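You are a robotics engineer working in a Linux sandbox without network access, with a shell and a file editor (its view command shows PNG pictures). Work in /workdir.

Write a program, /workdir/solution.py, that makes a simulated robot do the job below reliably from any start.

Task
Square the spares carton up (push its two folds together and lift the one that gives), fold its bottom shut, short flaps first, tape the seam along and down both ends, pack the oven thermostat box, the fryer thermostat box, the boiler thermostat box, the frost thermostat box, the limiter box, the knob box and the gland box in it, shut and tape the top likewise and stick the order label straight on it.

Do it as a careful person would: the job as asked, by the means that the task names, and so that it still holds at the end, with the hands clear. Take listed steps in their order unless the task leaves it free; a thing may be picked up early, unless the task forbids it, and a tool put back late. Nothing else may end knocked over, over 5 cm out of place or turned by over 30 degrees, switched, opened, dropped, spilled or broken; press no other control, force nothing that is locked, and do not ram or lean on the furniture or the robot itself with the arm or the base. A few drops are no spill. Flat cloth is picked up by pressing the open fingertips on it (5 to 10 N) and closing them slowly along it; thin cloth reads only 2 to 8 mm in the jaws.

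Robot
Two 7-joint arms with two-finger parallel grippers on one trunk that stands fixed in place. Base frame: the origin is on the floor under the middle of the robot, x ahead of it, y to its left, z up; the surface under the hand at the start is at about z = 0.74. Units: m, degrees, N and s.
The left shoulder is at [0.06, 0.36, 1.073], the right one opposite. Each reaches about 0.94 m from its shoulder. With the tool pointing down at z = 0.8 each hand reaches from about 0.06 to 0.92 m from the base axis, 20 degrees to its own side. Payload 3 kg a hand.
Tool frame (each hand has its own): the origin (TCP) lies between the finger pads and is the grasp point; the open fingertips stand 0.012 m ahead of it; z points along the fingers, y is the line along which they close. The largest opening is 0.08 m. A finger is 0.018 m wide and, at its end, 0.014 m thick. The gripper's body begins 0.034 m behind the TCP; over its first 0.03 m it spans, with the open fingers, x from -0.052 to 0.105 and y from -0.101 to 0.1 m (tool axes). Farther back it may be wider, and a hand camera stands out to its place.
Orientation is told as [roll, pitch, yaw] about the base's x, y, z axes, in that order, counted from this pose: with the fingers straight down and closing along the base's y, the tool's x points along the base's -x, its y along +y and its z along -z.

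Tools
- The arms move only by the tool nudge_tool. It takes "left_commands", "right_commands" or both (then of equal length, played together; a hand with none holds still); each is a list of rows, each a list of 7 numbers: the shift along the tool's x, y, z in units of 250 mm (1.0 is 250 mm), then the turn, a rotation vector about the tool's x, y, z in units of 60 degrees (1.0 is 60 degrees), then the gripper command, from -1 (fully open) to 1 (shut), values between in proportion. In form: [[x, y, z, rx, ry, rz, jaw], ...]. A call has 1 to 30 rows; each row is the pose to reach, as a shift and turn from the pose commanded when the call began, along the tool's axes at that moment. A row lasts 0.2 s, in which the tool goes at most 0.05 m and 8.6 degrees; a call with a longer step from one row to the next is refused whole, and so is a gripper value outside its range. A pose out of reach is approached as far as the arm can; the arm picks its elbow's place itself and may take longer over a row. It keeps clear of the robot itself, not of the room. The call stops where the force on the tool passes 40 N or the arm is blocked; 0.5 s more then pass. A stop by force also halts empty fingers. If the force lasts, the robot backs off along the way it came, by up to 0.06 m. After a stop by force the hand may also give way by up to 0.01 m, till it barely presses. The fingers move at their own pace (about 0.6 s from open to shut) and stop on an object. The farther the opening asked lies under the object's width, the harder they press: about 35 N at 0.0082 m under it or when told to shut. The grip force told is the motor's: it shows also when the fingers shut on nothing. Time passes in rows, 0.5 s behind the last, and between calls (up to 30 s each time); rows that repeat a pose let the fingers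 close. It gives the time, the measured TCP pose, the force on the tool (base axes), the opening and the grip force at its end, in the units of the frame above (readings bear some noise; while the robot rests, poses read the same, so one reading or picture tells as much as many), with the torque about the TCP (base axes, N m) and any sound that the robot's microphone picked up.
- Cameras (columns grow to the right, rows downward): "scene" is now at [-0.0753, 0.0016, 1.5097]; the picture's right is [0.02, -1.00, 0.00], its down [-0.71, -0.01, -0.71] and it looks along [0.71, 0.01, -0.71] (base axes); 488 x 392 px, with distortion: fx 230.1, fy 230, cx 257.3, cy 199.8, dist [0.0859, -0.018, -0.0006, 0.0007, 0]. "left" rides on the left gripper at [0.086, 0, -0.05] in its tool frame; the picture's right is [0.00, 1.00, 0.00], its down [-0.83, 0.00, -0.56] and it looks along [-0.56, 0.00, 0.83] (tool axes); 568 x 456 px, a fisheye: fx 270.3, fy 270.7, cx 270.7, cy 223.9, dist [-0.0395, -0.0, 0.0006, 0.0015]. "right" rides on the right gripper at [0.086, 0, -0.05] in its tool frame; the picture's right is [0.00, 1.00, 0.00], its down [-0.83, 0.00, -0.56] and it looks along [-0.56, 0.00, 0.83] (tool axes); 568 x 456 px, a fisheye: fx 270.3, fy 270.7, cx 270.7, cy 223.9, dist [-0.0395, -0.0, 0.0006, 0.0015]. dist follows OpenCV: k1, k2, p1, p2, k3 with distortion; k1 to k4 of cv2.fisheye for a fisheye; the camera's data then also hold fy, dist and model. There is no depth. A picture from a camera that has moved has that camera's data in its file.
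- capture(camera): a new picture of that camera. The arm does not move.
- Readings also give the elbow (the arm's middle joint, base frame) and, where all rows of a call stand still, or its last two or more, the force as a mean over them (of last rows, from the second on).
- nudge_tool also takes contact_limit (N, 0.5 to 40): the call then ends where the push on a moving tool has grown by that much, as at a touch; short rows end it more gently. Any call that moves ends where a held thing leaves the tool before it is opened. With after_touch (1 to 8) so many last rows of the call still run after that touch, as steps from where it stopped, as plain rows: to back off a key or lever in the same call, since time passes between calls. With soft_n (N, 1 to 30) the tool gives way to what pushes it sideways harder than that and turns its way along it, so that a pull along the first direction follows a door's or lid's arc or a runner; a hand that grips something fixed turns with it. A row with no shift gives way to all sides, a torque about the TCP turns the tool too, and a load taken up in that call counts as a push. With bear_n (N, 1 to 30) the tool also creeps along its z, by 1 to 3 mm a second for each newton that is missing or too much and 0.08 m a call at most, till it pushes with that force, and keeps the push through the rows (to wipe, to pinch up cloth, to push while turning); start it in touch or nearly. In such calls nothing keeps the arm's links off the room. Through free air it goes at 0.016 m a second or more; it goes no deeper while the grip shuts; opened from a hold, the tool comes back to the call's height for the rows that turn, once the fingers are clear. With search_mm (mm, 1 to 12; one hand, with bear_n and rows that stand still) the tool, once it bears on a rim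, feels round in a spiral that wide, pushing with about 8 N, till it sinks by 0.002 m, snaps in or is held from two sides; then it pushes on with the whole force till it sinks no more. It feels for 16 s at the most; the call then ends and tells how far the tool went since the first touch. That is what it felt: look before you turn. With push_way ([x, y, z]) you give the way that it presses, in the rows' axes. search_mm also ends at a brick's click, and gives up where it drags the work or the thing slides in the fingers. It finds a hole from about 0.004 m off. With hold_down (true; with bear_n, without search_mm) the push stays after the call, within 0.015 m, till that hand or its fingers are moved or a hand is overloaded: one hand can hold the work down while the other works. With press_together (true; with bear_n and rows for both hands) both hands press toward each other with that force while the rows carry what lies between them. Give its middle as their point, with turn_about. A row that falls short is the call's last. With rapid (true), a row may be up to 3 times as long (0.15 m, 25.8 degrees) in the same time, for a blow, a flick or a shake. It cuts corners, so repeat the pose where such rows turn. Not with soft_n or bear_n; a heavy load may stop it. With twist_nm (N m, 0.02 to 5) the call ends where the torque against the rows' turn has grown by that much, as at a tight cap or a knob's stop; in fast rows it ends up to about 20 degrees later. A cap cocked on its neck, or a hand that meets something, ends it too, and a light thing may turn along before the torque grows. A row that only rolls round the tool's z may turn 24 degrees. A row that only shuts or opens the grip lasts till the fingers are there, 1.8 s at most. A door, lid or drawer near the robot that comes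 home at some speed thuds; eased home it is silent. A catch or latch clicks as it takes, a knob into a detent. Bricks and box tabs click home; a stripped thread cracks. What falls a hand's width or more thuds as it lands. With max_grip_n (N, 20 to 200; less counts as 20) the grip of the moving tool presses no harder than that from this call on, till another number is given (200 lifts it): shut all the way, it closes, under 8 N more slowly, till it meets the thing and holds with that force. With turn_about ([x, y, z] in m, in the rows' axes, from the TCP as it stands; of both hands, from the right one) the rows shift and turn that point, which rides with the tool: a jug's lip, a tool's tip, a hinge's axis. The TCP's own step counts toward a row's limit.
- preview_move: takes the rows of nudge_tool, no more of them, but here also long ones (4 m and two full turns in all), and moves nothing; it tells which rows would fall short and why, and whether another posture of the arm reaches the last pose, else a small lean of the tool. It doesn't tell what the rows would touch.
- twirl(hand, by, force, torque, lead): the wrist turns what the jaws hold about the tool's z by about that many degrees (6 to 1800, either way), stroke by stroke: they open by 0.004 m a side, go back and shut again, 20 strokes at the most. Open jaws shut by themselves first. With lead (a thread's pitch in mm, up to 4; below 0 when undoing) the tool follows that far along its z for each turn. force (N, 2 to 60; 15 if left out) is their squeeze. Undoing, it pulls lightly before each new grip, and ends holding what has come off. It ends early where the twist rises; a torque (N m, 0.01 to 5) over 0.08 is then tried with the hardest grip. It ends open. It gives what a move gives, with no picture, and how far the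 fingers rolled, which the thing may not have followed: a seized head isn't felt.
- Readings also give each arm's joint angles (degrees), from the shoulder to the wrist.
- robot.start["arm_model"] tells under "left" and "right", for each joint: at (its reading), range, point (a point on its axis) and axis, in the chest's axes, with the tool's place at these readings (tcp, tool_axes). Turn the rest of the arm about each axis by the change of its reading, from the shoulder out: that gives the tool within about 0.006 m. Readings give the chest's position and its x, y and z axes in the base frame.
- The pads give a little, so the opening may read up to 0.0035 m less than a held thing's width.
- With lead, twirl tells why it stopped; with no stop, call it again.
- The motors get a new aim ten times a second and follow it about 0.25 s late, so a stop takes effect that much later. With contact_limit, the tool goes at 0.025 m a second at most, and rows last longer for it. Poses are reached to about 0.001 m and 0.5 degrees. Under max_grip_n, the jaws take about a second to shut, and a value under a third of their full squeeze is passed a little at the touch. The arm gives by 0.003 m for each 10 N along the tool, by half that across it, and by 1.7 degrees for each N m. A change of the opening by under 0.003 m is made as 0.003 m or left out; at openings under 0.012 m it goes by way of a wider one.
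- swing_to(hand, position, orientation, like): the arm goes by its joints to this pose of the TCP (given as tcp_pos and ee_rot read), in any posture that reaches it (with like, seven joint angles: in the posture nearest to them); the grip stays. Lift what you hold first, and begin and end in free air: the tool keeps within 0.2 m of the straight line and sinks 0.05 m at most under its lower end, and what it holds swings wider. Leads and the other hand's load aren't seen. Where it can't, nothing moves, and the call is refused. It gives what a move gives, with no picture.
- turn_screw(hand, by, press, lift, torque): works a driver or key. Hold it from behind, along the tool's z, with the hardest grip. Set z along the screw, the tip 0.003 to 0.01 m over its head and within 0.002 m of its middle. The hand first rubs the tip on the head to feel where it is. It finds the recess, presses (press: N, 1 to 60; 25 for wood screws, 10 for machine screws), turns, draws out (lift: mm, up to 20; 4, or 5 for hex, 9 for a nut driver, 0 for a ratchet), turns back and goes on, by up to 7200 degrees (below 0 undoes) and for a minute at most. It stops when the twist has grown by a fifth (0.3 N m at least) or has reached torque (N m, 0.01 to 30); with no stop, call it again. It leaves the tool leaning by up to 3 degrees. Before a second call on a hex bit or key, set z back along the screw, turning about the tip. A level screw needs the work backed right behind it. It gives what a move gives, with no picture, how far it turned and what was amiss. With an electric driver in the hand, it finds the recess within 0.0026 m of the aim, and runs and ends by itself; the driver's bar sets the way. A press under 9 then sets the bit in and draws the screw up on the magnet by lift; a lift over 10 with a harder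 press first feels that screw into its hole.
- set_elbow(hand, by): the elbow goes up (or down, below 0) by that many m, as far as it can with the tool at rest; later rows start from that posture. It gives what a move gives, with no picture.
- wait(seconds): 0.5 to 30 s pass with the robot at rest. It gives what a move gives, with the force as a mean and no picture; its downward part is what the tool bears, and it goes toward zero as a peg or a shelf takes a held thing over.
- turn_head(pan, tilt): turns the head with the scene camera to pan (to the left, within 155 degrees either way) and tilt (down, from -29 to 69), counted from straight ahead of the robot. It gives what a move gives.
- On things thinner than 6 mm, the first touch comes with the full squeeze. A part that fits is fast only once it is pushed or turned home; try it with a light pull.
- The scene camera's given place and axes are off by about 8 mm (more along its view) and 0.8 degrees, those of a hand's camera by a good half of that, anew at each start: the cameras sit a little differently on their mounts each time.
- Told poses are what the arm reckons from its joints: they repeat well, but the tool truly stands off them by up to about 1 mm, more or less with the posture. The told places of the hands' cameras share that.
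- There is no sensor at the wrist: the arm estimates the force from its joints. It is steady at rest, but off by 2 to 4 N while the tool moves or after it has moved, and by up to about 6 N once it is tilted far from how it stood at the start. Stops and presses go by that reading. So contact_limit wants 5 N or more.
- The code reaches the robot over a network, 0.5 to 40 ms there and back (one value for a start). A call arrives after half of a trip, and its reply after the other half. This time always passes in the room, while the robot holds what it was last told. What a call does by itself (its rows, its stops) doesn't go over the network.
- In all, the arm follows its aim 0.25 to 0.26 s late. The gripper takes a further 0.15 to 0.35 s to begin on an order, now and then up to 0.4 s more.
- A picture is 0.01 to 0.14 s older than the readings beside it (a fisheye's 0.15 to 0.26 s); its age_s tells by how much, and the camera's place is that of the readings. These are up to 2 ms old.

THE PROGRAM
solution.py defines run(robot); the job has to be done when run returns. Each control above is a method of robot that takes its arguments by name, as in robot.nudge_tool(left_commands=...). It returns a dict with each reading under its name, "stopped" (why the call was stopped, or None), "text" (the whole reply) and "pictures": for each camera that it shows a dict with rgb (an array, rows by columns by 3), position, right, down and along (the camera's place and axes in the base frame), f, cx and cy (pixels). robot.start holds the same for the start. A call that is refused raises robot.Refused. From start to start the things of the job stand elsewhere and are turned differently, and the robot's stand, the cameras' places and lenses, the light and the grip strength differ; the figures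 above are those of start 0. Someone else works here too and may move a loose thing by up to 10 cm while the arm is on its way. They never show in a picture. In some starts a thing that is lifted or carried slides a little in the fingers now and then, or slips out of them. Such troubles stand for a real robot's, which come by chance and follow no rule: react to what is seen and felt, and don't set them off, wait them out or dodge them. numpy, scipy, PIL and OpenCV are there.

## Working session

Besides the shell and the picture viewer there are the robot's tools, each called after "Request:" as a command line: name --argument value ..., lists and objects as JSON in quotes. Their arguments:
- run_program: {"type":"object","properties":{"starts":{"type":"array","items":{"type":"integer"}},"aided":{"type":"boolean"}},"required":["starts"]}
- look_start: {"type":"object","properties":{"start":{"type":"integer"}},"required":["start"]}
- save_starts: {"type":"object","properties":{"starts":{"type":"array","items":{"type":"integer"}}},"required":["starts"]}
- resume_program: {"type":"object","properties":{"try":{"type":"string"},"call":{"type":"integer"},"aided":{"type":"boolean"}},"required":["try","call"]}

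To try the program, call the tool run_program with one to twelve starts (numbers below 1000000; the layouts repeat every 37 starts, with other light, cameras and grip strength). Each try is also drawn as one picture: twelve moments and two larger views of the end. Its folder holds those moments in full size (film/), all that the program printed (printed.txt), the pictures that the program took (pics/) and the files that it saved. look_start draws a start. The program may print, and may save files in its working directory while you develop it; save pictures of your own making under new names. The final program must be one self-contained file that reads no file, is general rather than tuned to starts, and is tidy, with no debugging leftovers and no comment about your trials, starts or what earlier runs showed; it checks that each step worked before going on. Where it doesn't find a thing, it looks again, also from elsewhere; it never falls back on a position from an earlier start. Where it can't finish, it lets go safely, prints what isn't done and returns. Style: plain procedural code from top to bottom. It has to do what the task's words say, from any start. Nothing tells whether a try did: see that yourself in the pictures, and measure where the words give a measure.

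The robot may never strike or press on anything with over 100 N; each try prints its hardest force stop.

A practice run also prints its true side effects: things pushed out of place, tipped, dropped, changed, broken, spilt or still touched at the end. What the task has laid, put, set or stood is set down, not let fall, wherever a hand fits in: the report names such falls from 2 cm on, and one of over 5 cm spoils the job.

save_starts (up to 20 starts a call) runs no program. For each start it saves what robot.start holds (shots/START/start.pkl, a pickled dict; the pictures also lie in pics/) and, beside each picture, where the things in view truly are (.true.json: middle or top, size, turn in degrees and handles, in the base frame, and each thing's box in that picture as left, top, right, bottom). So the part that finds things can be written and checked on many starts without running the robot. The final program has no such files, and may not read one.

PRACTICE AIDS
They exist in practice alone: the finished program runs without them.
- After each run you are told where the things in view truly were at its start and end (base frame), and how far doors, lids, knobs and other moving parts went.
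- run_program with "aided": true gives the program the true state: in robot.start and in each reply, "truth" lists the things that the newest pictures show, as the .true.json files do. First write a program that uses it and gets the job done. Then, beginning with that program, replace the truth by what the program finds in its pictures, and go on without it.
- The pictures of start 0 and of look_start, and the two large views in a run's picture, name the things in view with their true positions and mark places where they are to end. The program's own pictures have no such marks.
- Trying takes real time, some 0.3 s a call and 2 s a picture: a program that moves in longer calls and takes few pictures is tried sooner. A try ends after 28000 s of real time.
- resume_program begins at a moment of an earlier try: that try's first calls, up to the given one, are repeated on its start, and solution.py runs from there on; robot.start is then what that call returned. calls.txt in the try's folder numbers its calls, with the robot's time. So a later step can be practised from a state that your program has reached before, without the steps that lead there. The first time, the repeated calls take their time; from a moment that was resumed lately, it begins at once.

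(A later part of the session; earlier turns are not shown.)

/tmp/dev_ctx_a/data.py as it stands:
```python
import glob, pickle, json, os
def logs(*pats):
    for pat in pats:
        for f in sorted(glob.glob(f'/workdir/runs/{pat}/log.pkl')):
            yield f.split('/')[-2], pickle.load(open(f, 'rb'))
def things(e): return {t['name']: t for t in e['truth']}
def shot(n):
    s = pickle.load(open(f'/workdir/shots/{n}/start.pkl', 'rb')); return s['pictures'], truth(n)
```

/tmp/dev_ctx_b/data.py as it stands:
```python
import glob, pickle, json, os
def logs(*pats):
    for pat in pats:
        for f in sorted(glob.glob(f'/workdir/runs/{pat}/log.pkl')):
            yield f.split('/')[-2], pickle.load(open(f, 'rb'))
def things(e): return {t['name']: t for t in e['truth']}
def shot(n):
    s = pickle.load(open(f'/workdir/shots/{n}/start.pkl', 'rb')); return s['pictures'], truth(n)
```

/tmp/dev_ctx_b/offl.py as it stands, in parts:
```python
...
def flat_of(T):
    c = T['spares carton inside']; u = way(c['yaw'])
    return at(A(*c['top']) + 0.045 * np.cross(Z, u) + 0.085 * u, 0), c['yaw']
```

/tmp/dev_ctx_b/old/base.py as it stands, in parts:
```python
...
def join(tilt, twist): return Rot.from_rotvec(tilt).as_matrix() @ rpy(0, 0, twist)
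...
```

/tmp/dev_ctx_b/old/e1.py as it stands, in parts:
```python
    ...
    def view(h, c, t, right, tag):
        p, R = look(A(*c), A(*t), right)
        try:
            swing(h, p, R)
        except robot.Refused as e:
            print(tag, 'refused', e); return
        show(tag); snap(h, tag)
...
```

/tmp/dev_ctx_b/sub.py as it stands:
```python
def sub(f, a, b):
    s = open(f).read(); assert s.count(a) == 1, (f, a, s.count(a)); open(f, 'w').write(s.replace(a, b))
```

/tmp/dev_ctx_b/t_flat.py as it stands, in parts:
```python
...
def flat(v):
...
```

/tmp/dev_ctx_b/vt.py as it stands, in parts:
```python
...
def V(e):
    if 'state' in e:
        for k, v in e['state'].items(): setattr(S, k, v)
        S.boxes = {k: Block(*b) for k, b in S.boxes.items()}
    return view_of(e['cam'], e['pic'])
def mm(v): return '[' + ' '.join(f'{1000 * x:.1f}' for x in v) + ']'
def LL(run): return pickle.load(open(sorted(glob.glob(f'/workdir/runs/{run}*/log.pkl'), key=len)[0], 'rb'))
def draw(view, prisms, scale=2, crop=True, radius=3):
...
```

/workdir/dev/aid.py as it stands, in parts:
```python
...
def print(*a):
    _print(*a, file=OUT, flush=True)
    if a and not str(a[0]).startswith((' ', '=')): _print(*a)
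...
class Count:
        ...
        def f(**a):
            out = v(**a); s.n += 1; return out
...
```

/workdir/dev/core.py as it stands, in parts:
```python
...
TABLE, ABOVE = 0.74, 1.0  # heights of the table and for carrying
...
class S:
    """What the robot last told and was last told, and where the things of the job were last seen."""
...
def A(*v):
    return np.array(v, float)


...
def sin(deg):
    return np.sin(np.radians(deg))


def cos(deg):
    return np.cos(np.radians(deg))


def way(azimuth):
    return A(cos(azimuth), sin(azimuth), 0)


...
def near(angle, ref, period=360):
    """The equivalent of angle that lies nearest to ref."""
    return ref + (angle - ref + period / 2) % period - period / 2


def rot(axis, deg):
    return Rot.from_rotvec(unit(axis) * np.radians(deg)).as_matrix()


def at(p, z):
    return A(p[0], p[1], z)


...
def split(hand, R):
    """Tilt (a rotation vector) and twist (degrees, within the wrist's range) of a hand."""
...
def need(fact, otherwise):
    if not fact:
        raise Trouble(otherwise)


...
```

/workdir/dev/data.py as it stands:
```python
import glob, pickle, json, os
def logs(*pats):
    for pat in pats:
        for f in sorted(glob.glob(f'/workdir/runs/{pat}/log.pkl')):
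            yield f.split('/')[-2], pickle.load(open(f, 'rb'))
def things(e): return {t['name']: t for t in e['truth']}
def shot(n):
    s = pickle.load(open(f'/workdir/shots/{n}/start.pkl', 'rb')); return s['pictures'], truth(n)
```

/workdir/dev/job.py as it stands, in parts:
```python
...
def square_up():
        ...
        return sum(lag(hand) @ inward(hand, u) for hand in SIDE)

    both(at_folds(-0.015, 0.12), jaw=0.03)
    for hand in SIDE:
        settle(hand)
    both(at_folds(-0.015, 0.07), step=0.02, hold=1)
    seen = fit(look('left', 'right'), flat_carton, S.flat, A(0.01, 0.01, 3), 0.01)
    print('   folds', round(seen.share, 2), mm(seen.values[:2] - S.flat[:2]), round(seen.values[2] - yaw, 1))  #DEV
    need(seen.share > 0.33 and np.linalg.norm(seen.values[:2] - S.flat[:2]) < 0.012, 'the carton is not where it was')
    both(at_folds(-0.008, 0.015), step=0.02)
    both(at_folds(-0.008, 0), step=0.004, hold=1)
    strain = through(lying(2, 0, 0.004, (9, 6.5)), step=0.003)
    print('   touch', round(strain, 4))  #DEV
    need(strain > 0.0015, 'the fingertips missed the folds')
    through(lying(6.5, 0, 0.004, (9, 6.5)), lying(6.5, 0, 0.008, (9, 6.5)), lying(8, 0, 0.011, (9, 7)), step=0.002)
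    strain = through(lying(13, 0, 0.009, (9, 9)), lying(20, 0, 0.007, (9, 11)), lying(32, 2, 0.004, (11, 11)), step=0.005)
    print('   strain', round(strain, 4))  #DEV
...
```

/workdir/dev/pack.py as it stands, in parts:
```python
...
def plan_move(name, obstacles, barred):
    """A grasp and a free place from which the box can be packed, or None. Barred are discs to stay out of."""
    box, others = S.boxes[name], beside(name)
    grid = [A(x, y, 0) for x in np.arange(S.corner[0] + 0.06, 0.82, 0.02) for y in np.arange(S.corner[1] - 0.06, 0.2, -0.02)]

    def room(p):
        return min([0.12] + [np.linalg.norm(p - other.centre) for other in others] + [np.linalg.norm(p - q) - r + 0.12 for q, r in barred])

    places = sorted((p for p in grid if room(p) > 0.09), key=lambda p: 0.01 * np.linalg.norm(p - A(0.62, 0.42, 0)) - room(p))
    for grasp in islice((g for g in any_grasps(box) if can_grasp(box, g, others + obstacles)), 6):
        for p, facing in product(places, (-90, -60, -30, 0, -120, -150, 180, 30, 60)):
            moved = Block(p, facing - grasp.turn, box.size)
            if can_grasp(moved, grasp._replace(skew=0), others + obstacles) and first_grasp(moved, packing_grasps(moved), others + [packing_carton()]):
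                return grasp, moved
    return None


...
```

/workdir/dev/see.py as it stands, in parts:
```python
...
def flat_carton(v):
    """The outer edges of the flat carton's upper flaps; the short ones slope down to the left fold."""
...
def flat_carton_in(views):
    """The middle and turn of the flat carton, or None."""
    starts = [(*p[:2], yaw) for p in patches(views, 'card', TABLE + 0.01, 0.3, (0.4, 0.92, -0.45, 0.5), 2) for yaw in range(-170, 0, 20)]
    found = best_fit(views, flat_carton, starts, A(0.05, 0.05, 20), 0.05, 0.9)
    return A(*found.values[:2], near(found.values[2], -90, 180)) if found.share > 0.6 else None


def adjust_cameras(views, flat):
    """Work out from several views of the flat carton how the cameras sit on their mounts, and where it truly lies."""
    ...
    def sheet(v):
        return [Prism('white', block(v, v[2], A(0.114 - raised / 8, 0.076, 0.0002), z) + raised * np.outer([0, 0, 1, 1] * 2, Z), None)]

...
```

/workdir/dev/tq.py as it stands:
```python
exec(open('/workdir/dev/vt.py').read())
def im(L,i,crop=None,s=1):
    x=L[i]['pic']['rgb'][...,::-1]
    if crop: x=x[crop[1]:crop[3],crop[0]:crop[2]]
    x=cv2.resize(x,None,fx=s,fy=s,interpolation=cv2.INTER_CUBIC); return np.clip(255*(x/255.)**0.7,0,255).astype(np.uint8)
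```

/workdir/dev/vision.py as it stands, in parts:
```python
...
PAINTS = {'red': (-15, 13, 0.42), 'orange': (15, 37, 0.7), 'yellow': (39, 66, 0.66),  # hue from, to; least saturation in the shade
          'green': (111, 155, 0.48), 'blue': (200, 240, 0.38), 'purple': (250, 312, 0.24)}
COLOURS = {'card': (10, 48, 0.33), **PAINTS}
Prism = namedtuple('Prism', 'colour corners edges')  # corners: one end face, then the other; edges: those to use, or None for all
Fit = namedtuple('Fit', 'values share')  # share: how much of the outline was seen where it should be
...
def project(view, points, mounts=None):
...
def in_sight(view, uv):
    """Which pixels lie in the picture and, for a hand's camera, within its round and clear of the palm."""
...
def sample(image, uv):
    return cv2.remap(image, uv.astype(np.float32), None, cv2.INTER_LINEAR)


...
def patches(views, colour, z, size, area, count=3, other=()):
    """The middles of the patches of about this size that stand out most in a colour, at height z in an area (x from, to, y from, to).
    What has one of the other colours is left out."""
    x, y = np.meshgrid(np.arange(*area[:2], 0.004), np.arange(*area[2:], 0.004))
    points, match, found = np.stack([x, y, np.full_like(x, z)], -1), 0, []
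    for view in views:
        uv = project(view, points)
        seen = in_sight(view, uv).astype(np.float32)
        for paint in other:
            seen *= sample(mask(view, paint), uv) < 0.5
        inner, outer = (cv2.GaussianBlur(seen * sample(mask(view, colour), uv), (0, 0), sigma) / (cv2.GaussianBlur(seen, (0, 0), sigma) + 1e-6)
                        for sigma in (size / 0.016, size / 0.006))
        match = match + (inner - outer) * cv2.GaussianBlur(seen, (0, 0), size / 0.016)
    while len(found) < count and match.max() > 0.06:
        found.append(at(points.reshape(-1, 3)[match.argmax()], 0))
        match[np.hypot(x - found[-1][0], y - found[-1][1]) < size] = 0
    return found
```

View /workdir/view/a.png

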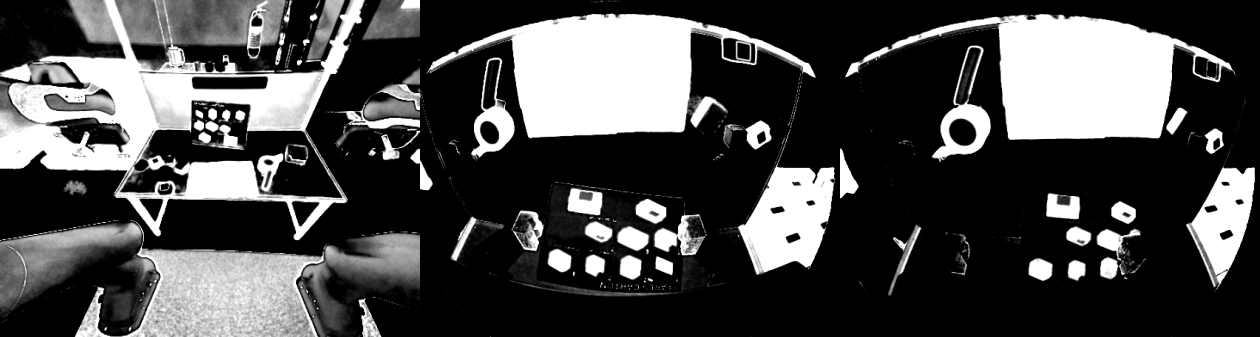

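```bash
cd /workdir/dev; cat > t_wb.py <<'E'
exec(open('/workdir/dev/vt.py').read())
def wb1(v, top=0.03):
    px=v.rgb[::2,::2].reshape(-1,3); px=px[px.max(1)<0.97]; m=px.min(1)
    w=np.median(px[m>np.quantile(m,1-top)],0); return w/w.mean()
def wb2(v):
    if v.camera=='scene': px=v.rgb[250:380,np.r_[0:110,400:488]].reshape(-1,3)
    else: px=v.rgb[405:440,200:340].reshape(-1,3)
    px=px[px.max(1)<0.985]
    if len(px)<50: return np.ones(3)
    m=px.min(1); w=np.median(px[m>=np.quantile(m,0.5)],0); return w/w.mean()
def hs(c): 
    h=cv2.cvtColor(np.float32(c)[None,None],cv2.COLOR_RGB2HSV)[0,0]; return h[:2]
rows={}
for name,L in logs('098_*','107_*','109_*','110_*','112_*'):
    T={}
    for e in L[:12]: T.update(things(e))
    if 'spares carton inside' not in T: continue
    m,yaw=flat_of(T)
    for i,e in enumerate(L[:10]):
        if e['tag'] not in('look_over','find_flat_carton'): continue
        v=V(e); P=at(m,0.754)+np.array([rot(Z,yaw)@A(x,y,0) for x in(-0.12,0.03,0.12) for y in(-0.09,0,0.09)])
        uv=project(v,P); ok=in_sight(v,uv)
        if ok.sum()<3: continue
        c=np.median(sample(v.rgb,uv[None])[0][ok],0)
        rows.setdefault('scene' if e['cam']=='scene' else 'hand',[]).append(np.r_[hs(c),hs(c/wb1(v)),hs(c/wb1(v,0.1)),hs(c/wb2(v)),c.max()])
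for k,r in rows.items():
    print(k,len(r)); print(np.percentile(r,[0,2,16,50,84,98,100],axis=0).round(2))
E
python3 t_wb.py
```

```text
scene 89
[[28.63  0.41 31.05  0.39 31.53  0.36 16.86  0.33  0.43]
 [29.59  0.43 31.36  0.4  31.88  0.36 27.83  0.34  0.44]
 [30.84  0.46 32.58  0.43 32.83  0.43 32.81  0.41  0.51]
 [32.2   0.53 33.57  0.46 33.8   0.47 33.76  0.47  0.67]
 [35.35  0.57 35.09  0.49 35.39  0.48 35.4   0.49  0.79]
 [36.99  0.63 36.44  0.59 39.57  0.57 40.63  0.55  0.96]
 [37.21  0.63 36.94  0.59 39.76  0.57 40.9   0.56  0.96]]
hand 349
[[27.26  0.4  29.37  0.23 24.08  0.13  8.89  0.04  0.23]
 [28.08  0.43 30.85  0.31 29.83  0.23 15.14  0.22  0.33]
 [30.94  0.49 32.33  0.43 32.07  0.41 31.84  0.38  0.48]
 [32.27  0.53 33.33  0.45 33.44  0.45 33.28  0.44  0.6 ]
 [34.36  0.57 34.46  0.48 34.79  0.47 35.28  0.49  0.75]
 [38.01  0.61 44.04  0.56 46.98  0.54 50.05  0.56  1.  ]
 [45.71  0.63 62.83  0.59 64.75  0.57 73.99  0.59  1.  ]]
```

```bash
cd /workdir/dev; python3 - <<'E'
exec(open('/workdir/dev/tq.py').read())
ims=[]
for r in ('112_start73','112_start99','112_start69'):
  L=LL(r); T={}
  for e in L[:12]: T.update(things(e))
  m,yaw=flat_of(T)
  for i in (0,2) if r.endswith('73') else (1,2):
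    v=V(L[i]); P=at(m,0.754)+np.array([rot(Z,yaw)@A(0.08,-y,0) for y in np.arange(0.11,0.18,0.006)])
    uv=project(v,P); h=sample(v.hsv,uv[None])[0]
    print(r,i,L[i]['cam'],' '.join(f'{a:.0f}/{100*b:.0f}/{100*c:.0f}' for a,b,c in h))
    ims.append(draw(v,flat_carton(A(*m[:2],yaw)),3))
sheet(ims,3,480)
E
```

```text
112_start73 0 scene 30/63/93 29/63/92 29/61/92 29/58/89 29/60/72 30/71/42 32/57/40 34/39/49 36/36/47 41/42/31 56/58/12 74/56/9
112_start73 2 right 32/58/68 32/58/67 32/59/66 31/58/67 32/57/67 34/53/48 48/67/15 49/66/14 66/63/9 107/51/6 106/59/6 107/49/6
112_start99 1 scene 30/50/51 31/45/43 35/36/40 38/28/36 47/29/23 71/44/11 95/46/7 105/42/8 107/42/8 106/45/8 110/47/7 115/42/7
112_start99 2 left 31/56/53 31/56/50 31/57/49 31/56/47 31/53/48 68/72/7 66/64/9 51/73/13 49/72/14 45/75/16 44/75/17 77/63/8
112_start69 1 scene 32/53/62 31/54/61 31/54/61 31/54/61 31/51/60 31/50/53 33/47/39 37/33/35 42/23/30 63/32/14 95/49/8 110/43/8
112_start69 2 left 31/54/62 31/55/61 31/54/61 31/54/61 31/51/63 45/60/15 114/46/7 115/49/7 60/58/12 52/68/14 57/63/13 48/65/17
```

View /workdir/view/a.png

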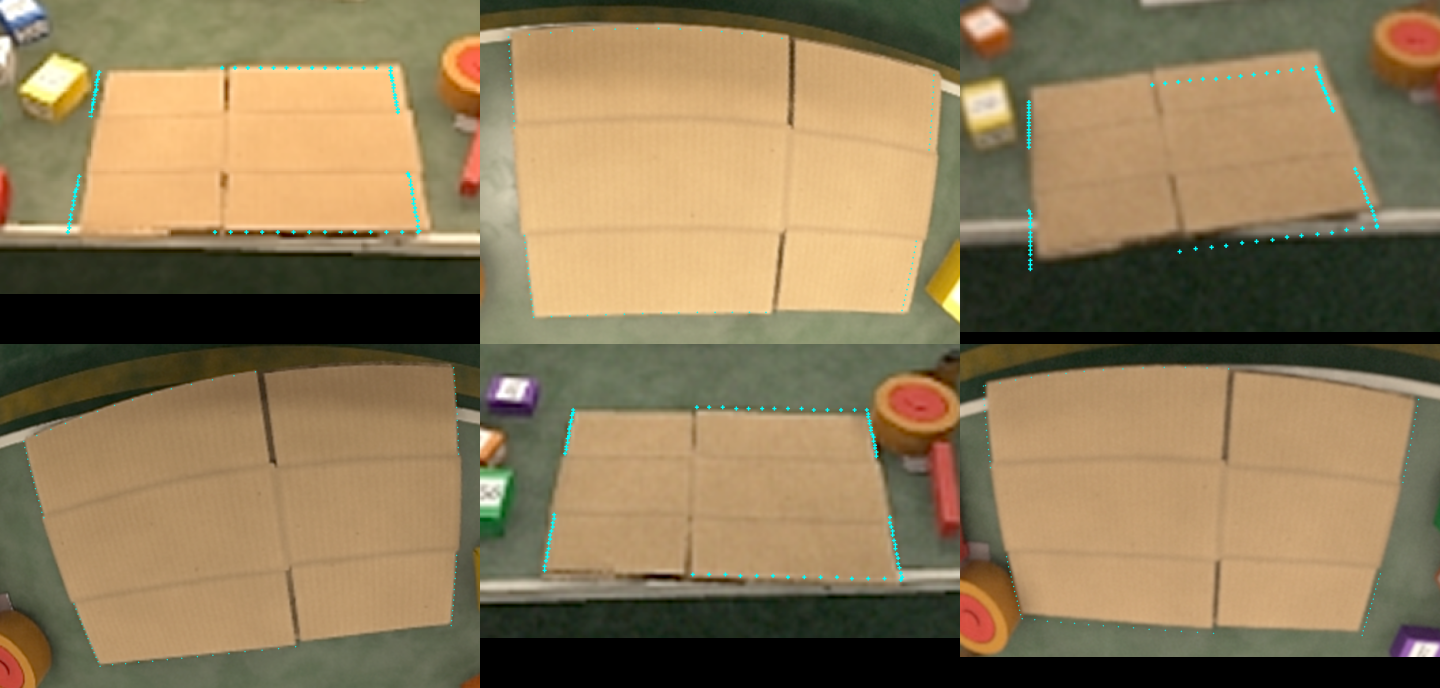

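```bash
cd /workdir/dev; cat > t_card.py <<'E'
import sys
exec(open('/workdir/dev/vt.py').read())
_mask=mask; MODE=sys.argv[1]; DH,FS=float(sys.argv[2]),float(sys.argv[3])
def mask(view, colour):
    if colour=='card' and colour not in view.masks and DH:
        m=_mask(view,colour); hue,sat,val=np.moveaxis(view.hsv,-1,0)
        x,y=np.meshgrid(np.arange(0.5,0.8,0.01),np.arange(-0.2,0.2,0.01)); uv=project(view,np.stack([x,y,0*x+TABLE+0.02],-1))
        ok=in_sight(view,uv)&(sample(m,uv)>0.5)
        if ok.sum()>10:
            h,s,_=np.median(sample(view.hsv,uv)[ok],0)
            view.masks[colour]=np.minimum(m,np.clip(0.5+np.minimum((h+DH-hue)/6,(sat-FS*s)/0.1),0,1)).astype(np.float32)
    return _mask(view,colour)
R={}
def add(k,*v): R.setdefault(k,[]).append(v)
def tc(T):
    a={''.join(w[0] for w in n[14:].split()): t['now'] for n,t in T.items() if n.startswith('spares carton') and 'now' in t}
    th=a.get('lw') or a.get('rw') or 180-a.get('bw',90)
    if 'spares carton inside' in T:
        c=T['spares carton inside']; up=1 if c['top'][2]>0.85 else -1; u=way(c['yaw']); n=up*np.cross(Z,u)
        return at(A(*c['top'])-0.085*n+0.085*(cos(th)*u+sin(th)*n),0),c['yaw'],th
    if 'spares carton' in T:
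        c=T['spares carton']; up=1 if c['centre'][2]>0.84 else -1; u=way(c['yaw']); n=up*np.cross(Z,u)
        return at(A(*c['centre'])+0.002*n+0.085*(cos(th)*u+sin(th)*n),0),c['yaw'],th
for name,L in logs('098_*','107_*','109_*','110_*','112_*'):
    T={}
    for e in L[:12]: T.update(things(e))
    if 'spares carton inside' not in T or L[0]['tag']!='find_flat_carton': continue
    m,yaw=flat_of(T)
    if MODE=='flat':
        for i,e in enumerate(L[:10]):
            if e['tag'] in('look_over','find_flat_carton'):
                v=V(e); S.mounts={}; f=fit([v],flat_carton,(*m[:2],yaw),A(0.05,0.05,20),0.05)
                add('flat '+('scene' if e['cam']=='scene' else 'hand'),f.share,1000*np.abs(f.values[:2]-m[:2]).max(),abs(f.values[2]-yaw))
        vs=[V(e) for e in L[:10] if e['tag']=='look_over']
        if len(vs)==9:
            S.mounts={}; _f=fit; got=[]
            def fit(*a,**k): r=_f(*a,**k); got.append(r); return r
            try: adjust_cameras(vs,A(*m[:2]+0.01,yaw+1))
            except Trouble: pass
            fit=_f; f=got[0]; add('cams',f.share,1000*np.abs(f.values[:2]-m[:2]).max(),abs(f.values[2]-yaw))
        es=[e for e in L if e['tag']=='square_up'][:2]
        if es:
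            vs=[V(e) for e in es]; f=fit(vs,flat_carton,S.flat,A(0.01,0.01,3),0.01); add('folds',f.share,1000*np.abs(f.values[:2]-S.flat[:2]).max(),abs(f.values[2]-S.flat[2]))
    else:
        for i,e in enumerate(L[:-1]):
            if (e['tag'],e['cam']) in(('find_carton','left'),('stow','right')) and i%3==0:
                t=tc({**things(e),**things(L[i+1])})
                if not t: continue
                vs=[V(e),V(L[i+1])]; f=fit(vs,standing_carton,(*t[0][:2]+0.005,t[1]+2,0),A(0.03,0.03,15,3 if abs(t[2]-90)<3 else 15),0.03)
                add(e['tag'],f.share,1000*np.abs(f.values[:2]-t[0][:2]).max(),abs(near(f.values[2]-t[1],0,180)))
for k,r in R.items():
    r=np.array(r); print(sys.argv[1:],k,len(r),'share',np.percentile(r[:,0],[0,5,50]).round(2),'mm',np.percentile(r[:,1],[50,95,100]).round(1),'deg',np.percentile(r[:,2],[50,95,100]).round(1))
E
(python3 t_card.py flat 0 0; python3 t_card.py flat 9 0.72;  python3 t_card.py flat 11 0.65) > /tmp/a.txt 2>&1 & (python3 t_card.py stand 0 0; python3 t_card.py stand 9 0.72; python3 t_card.py stand 11 0.65) > /tmp/b.txt 2>&1; wait; cat /tmp/a.txt /tmp/b.txt
```

```text
['flat', '0', '0'] flat scene 89 share [0.5  0.59 0.97] mm [15.3 28.1 29.7] deg [0.6 1.9 2.7]
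['flat', '0', '0'] flat hand 349 share [0.28 0.5  0.82] mm [ 4.9 11.2 37.6] deg [0.3 0.8 1.7]
['flat', '0', '0'] cams 41 share [0.85 0.89 0.97] mm [0.8 1.6 1.7] deg [0.3 0.7 0.8]
['flat', '0', '0'] folds 43 share [0.39 0.41 0.58] mm [3.6 5.8 8.5] deg [0.3 2.1 2.6]
['flat', '9', '0.72'] flat scene 89 share [0.56 0.71 1.  ] mm [15.3 27.8 29.4] deg [0.5 1.6 2.7]
['flat', '9', '0.72'] flat hand 349 share [0.28 0.5  0.86] mm [ 4.8 10.2 17.6] deg [0.3 0.8 2. ]
['flat', '9', '0.72'] cams 41 share [0.89 0.91 0.98] mm [0.8 1.5 1.6] deg [0.3 0.6 0.8]
['flat', '9', '0.72'] folds 43 share [0.35 0.36 0.58] mm [3.5 5.7 7.9] deg [0.2 2.1 2.5]
['flat', '11', '0.65'] flat scene 89 share [0.53 0.67 1.  ] mm [14.7 28.  29.5] deg [0.5 1.8 2.5]
['flat', '11', '0.65'] flat hand 349 share [0.28 0.5  0.85] mm [ 4.9 10.2 17.6] deg [0.3 0.8 2.1]
['flat', '11', '0.65'] cams 41 share [0.91 0.91 0.97] mm [0.8 1.5 1.7] deg [0.3 0.6 0.8]
['flat', '11', '0.65'] folds 43 share [0.34 0.37 0.58] mm [3.6 5.8 8. ] deg [0.3 2.1 2.5]
['stand', '0', '0'] find_carton 302 share [0.62 0.76 0.97] mm [0.8 1.9 3. ] deg [0.4 1.2 2. ]
['stand', '0', '0'] stow 91 share [0.8  0.84 0.86] mm [1.5 4.3 6. ] deg [0.6 2.3 3.5]
['stand', '9', '0.72'] find_carton 302 share [0.65 0.77 0.98] mm [0.8 2.  2.9] deg [0.4 1.2 2. ]
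['stand', '9', '0.72'] stow 91 share [0.83 0.84 0.87] mm [1.6 3.4 7.2] deg [0.7 1.5 4.1]
['stand', '11', '0.65'] find_carton 302 share [0.64 0.77 0.98] mm [0.8 2.  2.9] deg [0.4 1.2 2. ]
['stand', '11', '0.65'] stow 91 share [0.83 0.84 0.87] mm [1.5 3.3 7.2] deg [0.6 1.5 4.1]
```

```bash
cd /workdir/dev; cat > /tmp/e1.py <<'E'
from sub import sub
sub('vision.py', '''def mask(view, colour):
    """How well each pixel matches a colour, from 0 to 1; white counts in doublings of brightness. A label counts with the paint round it."""
    if colour == 'white' and colour not in view.masks:
        view.masks[colour] = np.log2(view.rgb.min(2) + 0.04)
    elif colour not in view.masks:
        (low, high, pale), (hue, saturation, value) = COLOURS[colour], np.moveaxis(view.hsv, -1, 0)
        pale = np.minimum(pale, 0.26 * np.percentile(value, 99) / (value + 0.001))  # paint looks paler in the glare of a lamp
        margins = [((high - low) / 2 - np.abs(near(hue - (low + high) / 2, 0))) / 6, (saturation - pale) / 0.1, (value - 0.06) / 0.03]
        match = view.masks[colour] = np.clip(0.5 + np.min(margins, axis=0), 0, 1).astype(np.float32)
        if colour in PAINTS:
            blobs = cv2.morphologyEx(np.uint8(match > 0.5), cv2.MORPH_CLOSE, np.ones((3, 3)))
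            for hull in map(cv2.convexHull, cv2.findContours(blobs, cv2.RETR_LIST, cv2.CHAIN_APPROX_SIMPLE)[0]):
                if cv2.arcLength(hull, True) < 0.4 * view.lens['f'] / (view.lens['position'][2] - TABLE - 0.04):
                    cv2.fillPoly(match, [hull], 1)
    return view.masks[colour]
''', '''def grid(area, z, step):
    """Points at height z all over an area (x from, to, y from, to)."""
    x, y = np.meshgrid(np.arange(*area[:2], step), np.arange(*area[2:], step))
    return np.stack([x, y, np.full_like(x, z)], -1)


def matching(view, low, high, pale):
    """How well each pixel keeps to a range of hues and a least saturation, from 0 to 1."""
    hue, saturation, value = np.moveaxis(view.hsv, -1, 0)
    pale = np.minimum(pale, 0.26 * np.percentile(value, 99) / (value + 0.001))  # colours look paler in the glare of a lamp
    margins = [((high - low) / 2 - np.abs(near(hue - (low + high) / 2, 0))) / 6, (saturation - pale) / 0.1, (value - 0.06) / 0.03]
    return np.clip(0.5 + np.min(margins, axis=0), 0, 1).astype(np.float32)


def card_mask(view):
    """What is brown, and as brown as the carton in the middle of the table looks in this light."""
    match, uv = matching(view, 10, 48, 0.33), project(view, grid((0.5, 0.8, -0.2, 0.2), TABLE + 0.02, 0.01))
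    card = sample(view.hsv, uv)[in_sight(view, uv) & (sample(match, uv) > 0.5)]
    if len(card) > 10:
        offset = view.hsv - np.median(card, axis=0) * np.float32((1, 0.72, 1))
        match = np.minimum(match, np.clip(0.5 + np.minimum((9 - offset[..., 0]) / 6, offset[..., 1] / 0.1), 0, 1))
    return match


def paint_mask(view, paint):
    """What has this paint; a label counts with the paint round it."""
    match = matching(view, *PAINTS[paint])
    blobs = cv2.morphologyEx(np.uint8(match > 0.5), cv2.MORPH_CLOSE, np.ones((3, 3)))
    for hull in map(cv2.convexHull, cv2.findContours(blobs, cv2.RETR_LIST, cv2.CHAIN_APPROX_SIMPLE)[0]):
        if cv2.arcLength(hull, True) < 0.4 * view.lens['f'] / (view.lens['position'][2] - TABLE - 0.04):
            cv2.fillPoly(match, [hull], 1)
    return match


def mask(view, colour):
    """How well each pixel matches a colour; white counts in doublings of brightness."""
    if colour not in view.masks:
        view.masks[colour] = (paint_mask(view, colour) if colour in PAINTS else card_mask(view) if colour == 'card'
                              else np.log2(view.rgb.min(2) + 0.04))
    return view.masks[colour]
''')
sub('vision.py', "COLOURS = {'card': (10, 48, 0.33), **PAINTS}\n", "")
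sub('vision.py', '''at height z in an area (x from, to, y from, to).
    What has one of the other colours is left out."""
    x, y = np.meshgrid(np.arange(*area[:2], 0.004), np.arange(*area[2:], 0.004))
    points, match, found = np.stack([x, y, np.full_like(x, z)], -1), 0, []
''', '''at height z in an area.
    What has one of the other colours is left out."""
    points, match, found = grid(area, z, 0.004), 0, []
''')
sub('vision.py', "match[np.hypot(x - found[-1][0], y - found[-1][1]) < size] = 0", "match[np.linalg.norm(points - at(found[-1], z), axis=-1) < size] = 0")
sub('see.py', "-90, 180)) if found.share > 0.6 else None", "-90, 180)) if found.share > 0.5 else None")
sub('job.py', "need(seen.share > 0.33 and", "need(seen.share > 0.27 and")
sub('pack.py', "    grid = [A(x, y, 0) for x in", "    table = [A(x, y, 0) for x in")
sub('pack.py', "places = sorted((p for p in grid if", "places = sorted((p for p in table if")
E
PYTHONPATH=. python3 /tmp/e1.py; cat > t_fl2.py <<'E'
import sys
exec(open('/workdir/dev/vt.py').read())
_bf=best_fit; got=[]
def best_fit(*a,**k): r=_bf(*a,**k); got.append(r.share); return r
sh=[]
for name,L in logs(*sys.argv[1:]):
    T={}
    for e in L[:12]: T.update(things(e))
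    if 'spares carton inside' not in T or L[0]['tag']!='find_flat_carton': continue
    m,yaw=flat_of(T)
    for i,e in enumerate(L[:3]):
        if e['tag']!='find_flat_carton': continue
        v=V(e); S.mounts={}; f=flat_carton_in([v]); sh.append(got[-1])
        if f is None or np.abs(f[:2]-m[:2]).max()>0.033 or abs(f[2]-yaw)>4 or got[-1]<0.7: print(name,i,e['cam'],None if f is None else (mm(f[:2]-m[:2]),round(f[2]-yaw,1)),round(got[-1],2))
print(len(sh),np.percentile(sh,[0,5,50]))
E
python3 t_fl2.py '098_*' '107_*' '109_*' '110_*' '112_*'
```

```text
109_start47 0 scene ('[13.6 -1.8]', np.float64(1.0)) 0.62
112_start104 0 scene ('[19.3 -2.7]', np.float64(0.4)) 0.61
112_start73 1 left ('[-6.4 -4.4]', np.float64(-1.1)) 0.6
112_start73 2 right ('[-2.8 2.3]', np.float64(0.3)) 0.52
112_start92 0 scene ('[28.2 14.8]', np.float64(-0.3)) 0.68
48 [0.52  0.613 0.975]
```

```bash
cd /workdir/dev; wc -l core.py vision.py see.py job.py pack.py gun.py label.py steps.py; cat core.py
```

```text
  273 core.py
  198 vision.py
  211 see.py
  248 job.py
  235 pack.py
  195 gun.py
  101 label.py
  158 steps.py
 1619 total
from collections import namedtuple
from contextlib import suppress
from itertools import islice, product
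from types import SimpleNamespace

import cv2
import numpy as np
from scipy.ndimage import correlate1d
from scipy.optimize import least_squares
from scipy.spatial.transform import Rotation as Rot

X, Y, Z = np.eye(3)
DOWN = np.diag([-1.0, 1.0, -1.0])  # tool axes with the fingers down, closing along y
SIDE = {'left': 1, 'right': -1}
TABLE, ABOVE = 0.74, 1.0  # heights of the table and for carrying

LONG, WIDE, CARD, FLAP = 0.120, 0.085, 0.004, 0.085  # the carton: half its inside length and width, thickness, length of a flap
BOTTOM_UP, TOP_UP = 0.929, 0.845  # height of its shut upper face, either way up
HUB = np.array([0.0775, 0.0263, 0])  # the middle of the tape gun's roll, from the place of its grip
LABEL_Z = 0.815  # height of the label on its feeder
BOXES = {'oven thermostat': ('red', 0.052, 0.074, 0.040), 'fryer thermostat': ('yellow', 0.052, 0.074, 0.040),
         'boiler thermostat': ('blue', 0.052, 0.074, 0.040), 'frost thermostat': ('green', 0.052, 0.074, 0.040),
         'limiter': ('orange', 0.046, 0.060, 0.036), 'knob': ('white', 0.048, 0.050, 0.042), 'gland': ('purple', 0.046, 0.060, 0.030)}
Block = namedtuple('Block', 'centre yaw size')  # stands on the table; size[0] lies along yaw


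class Trouble(Exception):
    """A step did not work."""


class S:
    """What the robot last told and was last told, and where the things of the job were last seen."""
    robot = reply = None
    aim, jaw, mounts, heard = {}, {}, {}, ''
    corner = flat = spot = centre = yaw = top = gun = home = label = None
    boxes, piles, armed = {}, [], False


# ---------------------------------------------------------------- geometry

def A(*v):
    return np.array(v, float)


def unit(v):
    return np.asarray(v, float) / np.linalg.norm(v)


def sin(deg):
    return np.sin(np.radians(deg))


def cos(deg):
    return np.cos(np.radians(deg))


def way(azimuth):
    return A(cos(azimuth), sin(azimuth), 0)


def azimuth(v):
    return np.degrees(np.arctan2(v[1], v[0]))


def near(angle, ref, period=360):
    """The equivalent of angle that lies nearest to ref."""
    return ref + (angle - ref + period / 2) % period - period / 2


def rot(axis, deg):
    return Rot.from_rotvec(unit(axis) * np.radians(deg)).as_matrix()


def at(p, z):
    return A(p[0], p[1], z)


def upright(yaw):
    """Tool axes with the fingers straight down; the camera looks toward this azimuth."""
    return rot(Z, yaw) @ DOWN


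def leaning(inward, lean):
    """Tool axes with the fingers lean degrees from straight down toward inward, camera on top."""
    z, x = inward * sin(lean) - Z * cos(lean), inward * cos(lean) + Z * sin(lean)
    return np.column_stack([x, np.cross(z, x), z])


def touching(point, R, across=0.009, along=0.0):
    """The pose that puts an edge or corner of the fingertips on point."""
    return point - R @ A(across, along, 0.012), R


def split(hand, R):
    """Tilt (a rotation vector) and twist (degrees, within the wrist's range) of a hand."""
    axis = np.cross(-Z, R[:, 2])
    size = np.linalg.norm(axis)
    tilt = axis / size * np.arctan2(size, -R[2, 2]) if size > 1e-9 else np.zeros(3)
    twist = azimuth((Rot.from_rotvec(-tilt).as_matrix() @ R @ DOWN)[:, 0])
    return tilt, near(twist, -SIDE[hand] * (55 if R[2, 2] < -0.52 else 20))


# ---------------------------------------------------------------- arms

def pose(hand):
    turn = Rot.from_euler('xyz', S.reply[hand + '_ee_rot'], degrees=True).as_matrix()
    return A(*S.reply[hand + '_tcp_pos']), turn @ DOWN


def lag(hand):
    """How far the tool is held back from where it was sent."""
    return S.aim[hand][0] - pose(hand)[0]


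def opening(hand):
    return S.reply[hand + '_opening']


def begin(robot):
    S.robot, S.reply = robot, robot.start
    for hand in SIDE:
        S.aim[hand], S.jaw[hand] = pose(hand), opening(hand)
    S.mounts, S.boxes, S.piles, S.top, S.home, S.armed = {}, {}, [0] * 4, None, None, False


def play(paths, jaws=None, **options):
    """Run a list of poses (and an opening, or a list of them) per hand."""
    count = len(next(iter(paths.values())))
    widths = {hand: np.broadcast_to((jaws or {}).get(hand, S.jaw[hand]), count) for hand in paths}
    wide = any(Rot.from_matrix(S.aim[hand][1].T @ R).magnitude() > 2.6 for hand in paths for _, R in paths[hand])
    size = 20 if wide else 30
    for first in range(0, count, size):
        part, rows = slice(first, first + size), {}
        for hand, path in paths.items():
            p0, R0 = S.aim[hand]
            rows[hand + '_commands'] = [
                [*(R0.T @ (p - p0) / 0.25).tolist(), *(Rot.from_matrix(R0.T @ R).as_rotvec(degrees=True) / 60).tolist(),
                 float(np.clip(1 - width / 0.04, -1, 1))] for (p, R), width in zip(path[part], widths[hand][part])]
            S.jaw[hand] = widths[hand][part][-1]
        S.reply = S.robot.nudge_tool(**rows, **options)
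        lines = S.reply['text'].split('\n')
        S.heard += ''.join(line for line in lines if line.startswith('heard'))
        halt = S.reply['stopped'] or ('a pose is out of reach' if 'hand out of reach' in S.reply['text'] else None)
        for hand, path in paths.items():
            S.aim[hand] = pose(hand) if halt else path[part][-1]
        if halt and 'left the tool' in halt:
            S.reply = S.robot.wait(seconds=1.5)  # the emptied jaws take a moment to shut
        need(not halt, halt)


def go(step=0.04, turn=8, jaws=None, hold=0, options=None, **targets):
    """Move one or both hands through a pose or a list of poses, by step m and turn degrees a row."""
    targets = {hand: t if isinstance(t, list) else [t] for hand, t in targets.items()}
    paths = {hand: [S.aim[hand]] for hand in targets}
    for leg in zip(*targets.values()):
        legs, rows = {}, 1
        for hand, (p1, R1) in zip(targets, leg):
            p0, R0 = paths[hand][-1]
            (t0, w0), (t1, w1) = split(hand, R0), split(hand, R1)
            legs[hand] = np.r_[p0, t0, w0], np.r_[p1, t1, w1]
            rows = max(rows, np.linalg.norm(p1 - p0) / step, (np.degrees(np.linalg.norm(t1 - t0)) + abs(w1 - w0)) / turn)
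        for hand, (a, b) in legs.items():
            for v in np.linspace(a, b, int(np.ceil(rows - 1e-6)) + 1)[1:]:
                paths[hand].append((v[:3], Rot.from_rotvec(v[3:6]).as_matrix() @ upright(v[6])))
    play({hand: path[1:] + path[-1:] * hold for hand, path in paths.items()}, jaws, **(options or {}))


def both(poses, jaw=None, **how):
    """Move both hands through poses(hand)."""
    go(left=poses('left'), right=poses('right'), jaws=None if jaw is None else dict.fromkeys(SIDE, jaw), **how)


def shifted(hand, by):
    return S.aim[hand][0] + by, S.aim[hand][1]


def shift(hand, by, **how):
    go(**{hand: shifted(hand, by)}, **how)


def grip(hand, width, rows=3, **options):
    play({hand: [S.aim[hand]] * rows}, {hand: width}, **options)


def need(fact, otherwise):
    if not fact:
        raise Trouble(otherwise)


def reach(hand, joints):
    """The tool's pose at these joint angles."""
    model = S.robot.start['arm_model'][hand]
    turns = Rot.from_rotvec(np.radians(joints - A(*model['at']))[:, None] * np.array(model['axis'])).as_matrix()
    R, p = np.eye(3), np.zeros(3)
    for turn, point in zip(turns, np.array(model['point'])):
        R, p = R @ turn, p + R @ (point - turn @ point)
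    return R @ model['tcp'] + p + S.robot.start['chest position'], R @ np.array(model['tool_axes']).T


def posture(hand, p, R, swivel=0):
    """Joint angles for a pose with the elbow up and clear of the joints' ends, or None."""
    low, high = np.array(S.robot.start['arm_model'][hand]['range']).T
    side, (tilt, twist) = SIDE[hand], split(hand, R)
    bearing = -side * azimuth(p - A(0.06, side * 0.36, 0))
    guess = A(bearing, 25, 0, 110, -side * np.degrees(tilt[0]), 55, bearing + side * twist)

    def error(q):
        p1, R1 = reach(hand, q)
        cramped = np.maximum(0, 20 - np.minimum(q - low, high - q))
        return np.r_[1000 * (p - p1), 300 * Rot.from_matrix(R @ R1.T).as_rotvec(), 0.01 * (q[2] - swivel), 0.03 * cramped]

    found = least_squares(error, np.clip(guess, low + 4, high - 4), bounds=(low + 3, high - 3), max_nfev=40)
    return found.x if np.linalg.norm(found.fun[:6]) < 1 else None


def settle(hand, swivel=0):
    """Bring the arm back to its usual posture and onto its aim if it has wandered, or swing the elbow out by swivel degrees."""
    (p, R), now = S.aim[hand], A(*S.reply[hand + '_joint angles'])
    joints = posture(hand, p, R, swivel)
    wandered = joints is not None and np.abs(joints - now).max() > (10 if swivel else 35)
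    if wandered or (S.jaw[hand] > 0 and np.linalg.norm(lag(hand)) > 0.0015):
        print('   settle', hand, wandered and (np.round(now), np.round(joints)), mm(lag(hand)))  #DEV
        try:
            S.reply = S.robot.swing_to(hand=hand, position=p.tolist(), like=(joints if wandered else now).tolist(),
                                       orientation=Rot.from_matrix(R @ DOWN).as_euler('xyz', degrees=True).tolist())
        except S.robot.Refused:
            S.reply = S.robot.set_elbow(hand=hand, by=0.3)
            print('   refused', qq(), mm(lag(hand)))  #DEV
        S.aim[hand] = pose(hand) if S.reply['stopped'] else (p, R)


def elbows_up(*hands):
    """Leaning a hand swings its elbow out until forearm and hand line up; this brings it back with the tool at rest."""
    for hand in hands or SIDE:
        if abs(S.reply[hand + '_joint angles'][2]) > 25:
            S.reply = S.robot.set_elbow(hand=hand, by=0.3)
            print('   elbow', hand, S.reply['stopped'], qq(), mm(lag(hand)))  #DEV


def over(hand, p, R, width=None, swivel=0, height=ABOVE):
    """Rise, cross over to above p or as near as the arm reaches, and turn the hand on the way."""
    here, turned = S.aim[hand]
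    shoulder = A(0.06, 0.36 * SIDE[hand], 0)

    def drawn_in(q):
        arm = at(q, 0) - shoulder
        return at(shoulder + arm * min(1, 0.74 / np.linalg.norm(arm)), height)

    go(**{hand: [(at(here, max(here[2], 0.88)), turned), (drawn_in(here), turned), (drawn_in(p), R)]}, jaws={hand: width} if width else None)
    settle(hand, swivel)


def park():
    both(lambda hand: [(at(S.aim[hand][0], 1.1), S.aim[hand][1]), (A(0.42, 0.48 * SIDE[hand], 1.1), DOWN)], jaw=0.08)
    for hand in SIDE:
        settle(hand)


def inward(hand, line=Y):
    """The direction along line that leads from this hand's side to the middle."""
    return -SIDE[hand] * line * np.sign(line[1])


def stand_back(aside=0.0):
    """Both hands rise and go to the sides of the working spot, looking at it."""
    def path(hand):
        p, R = S.aim[hand]
        rest, high = at(S.spot + aside, 1.0) - 0.33 * inward(hand), max(p[2], 1.0)
        return [(at(p, high), R), (at(rest, high), leaning(inward(hand), 78)), (rest, leaning(inward(hand), 78))]

    both(path, jaw=0.08, hold=1)
    for hand in SIDE:
        settle(hand)
```

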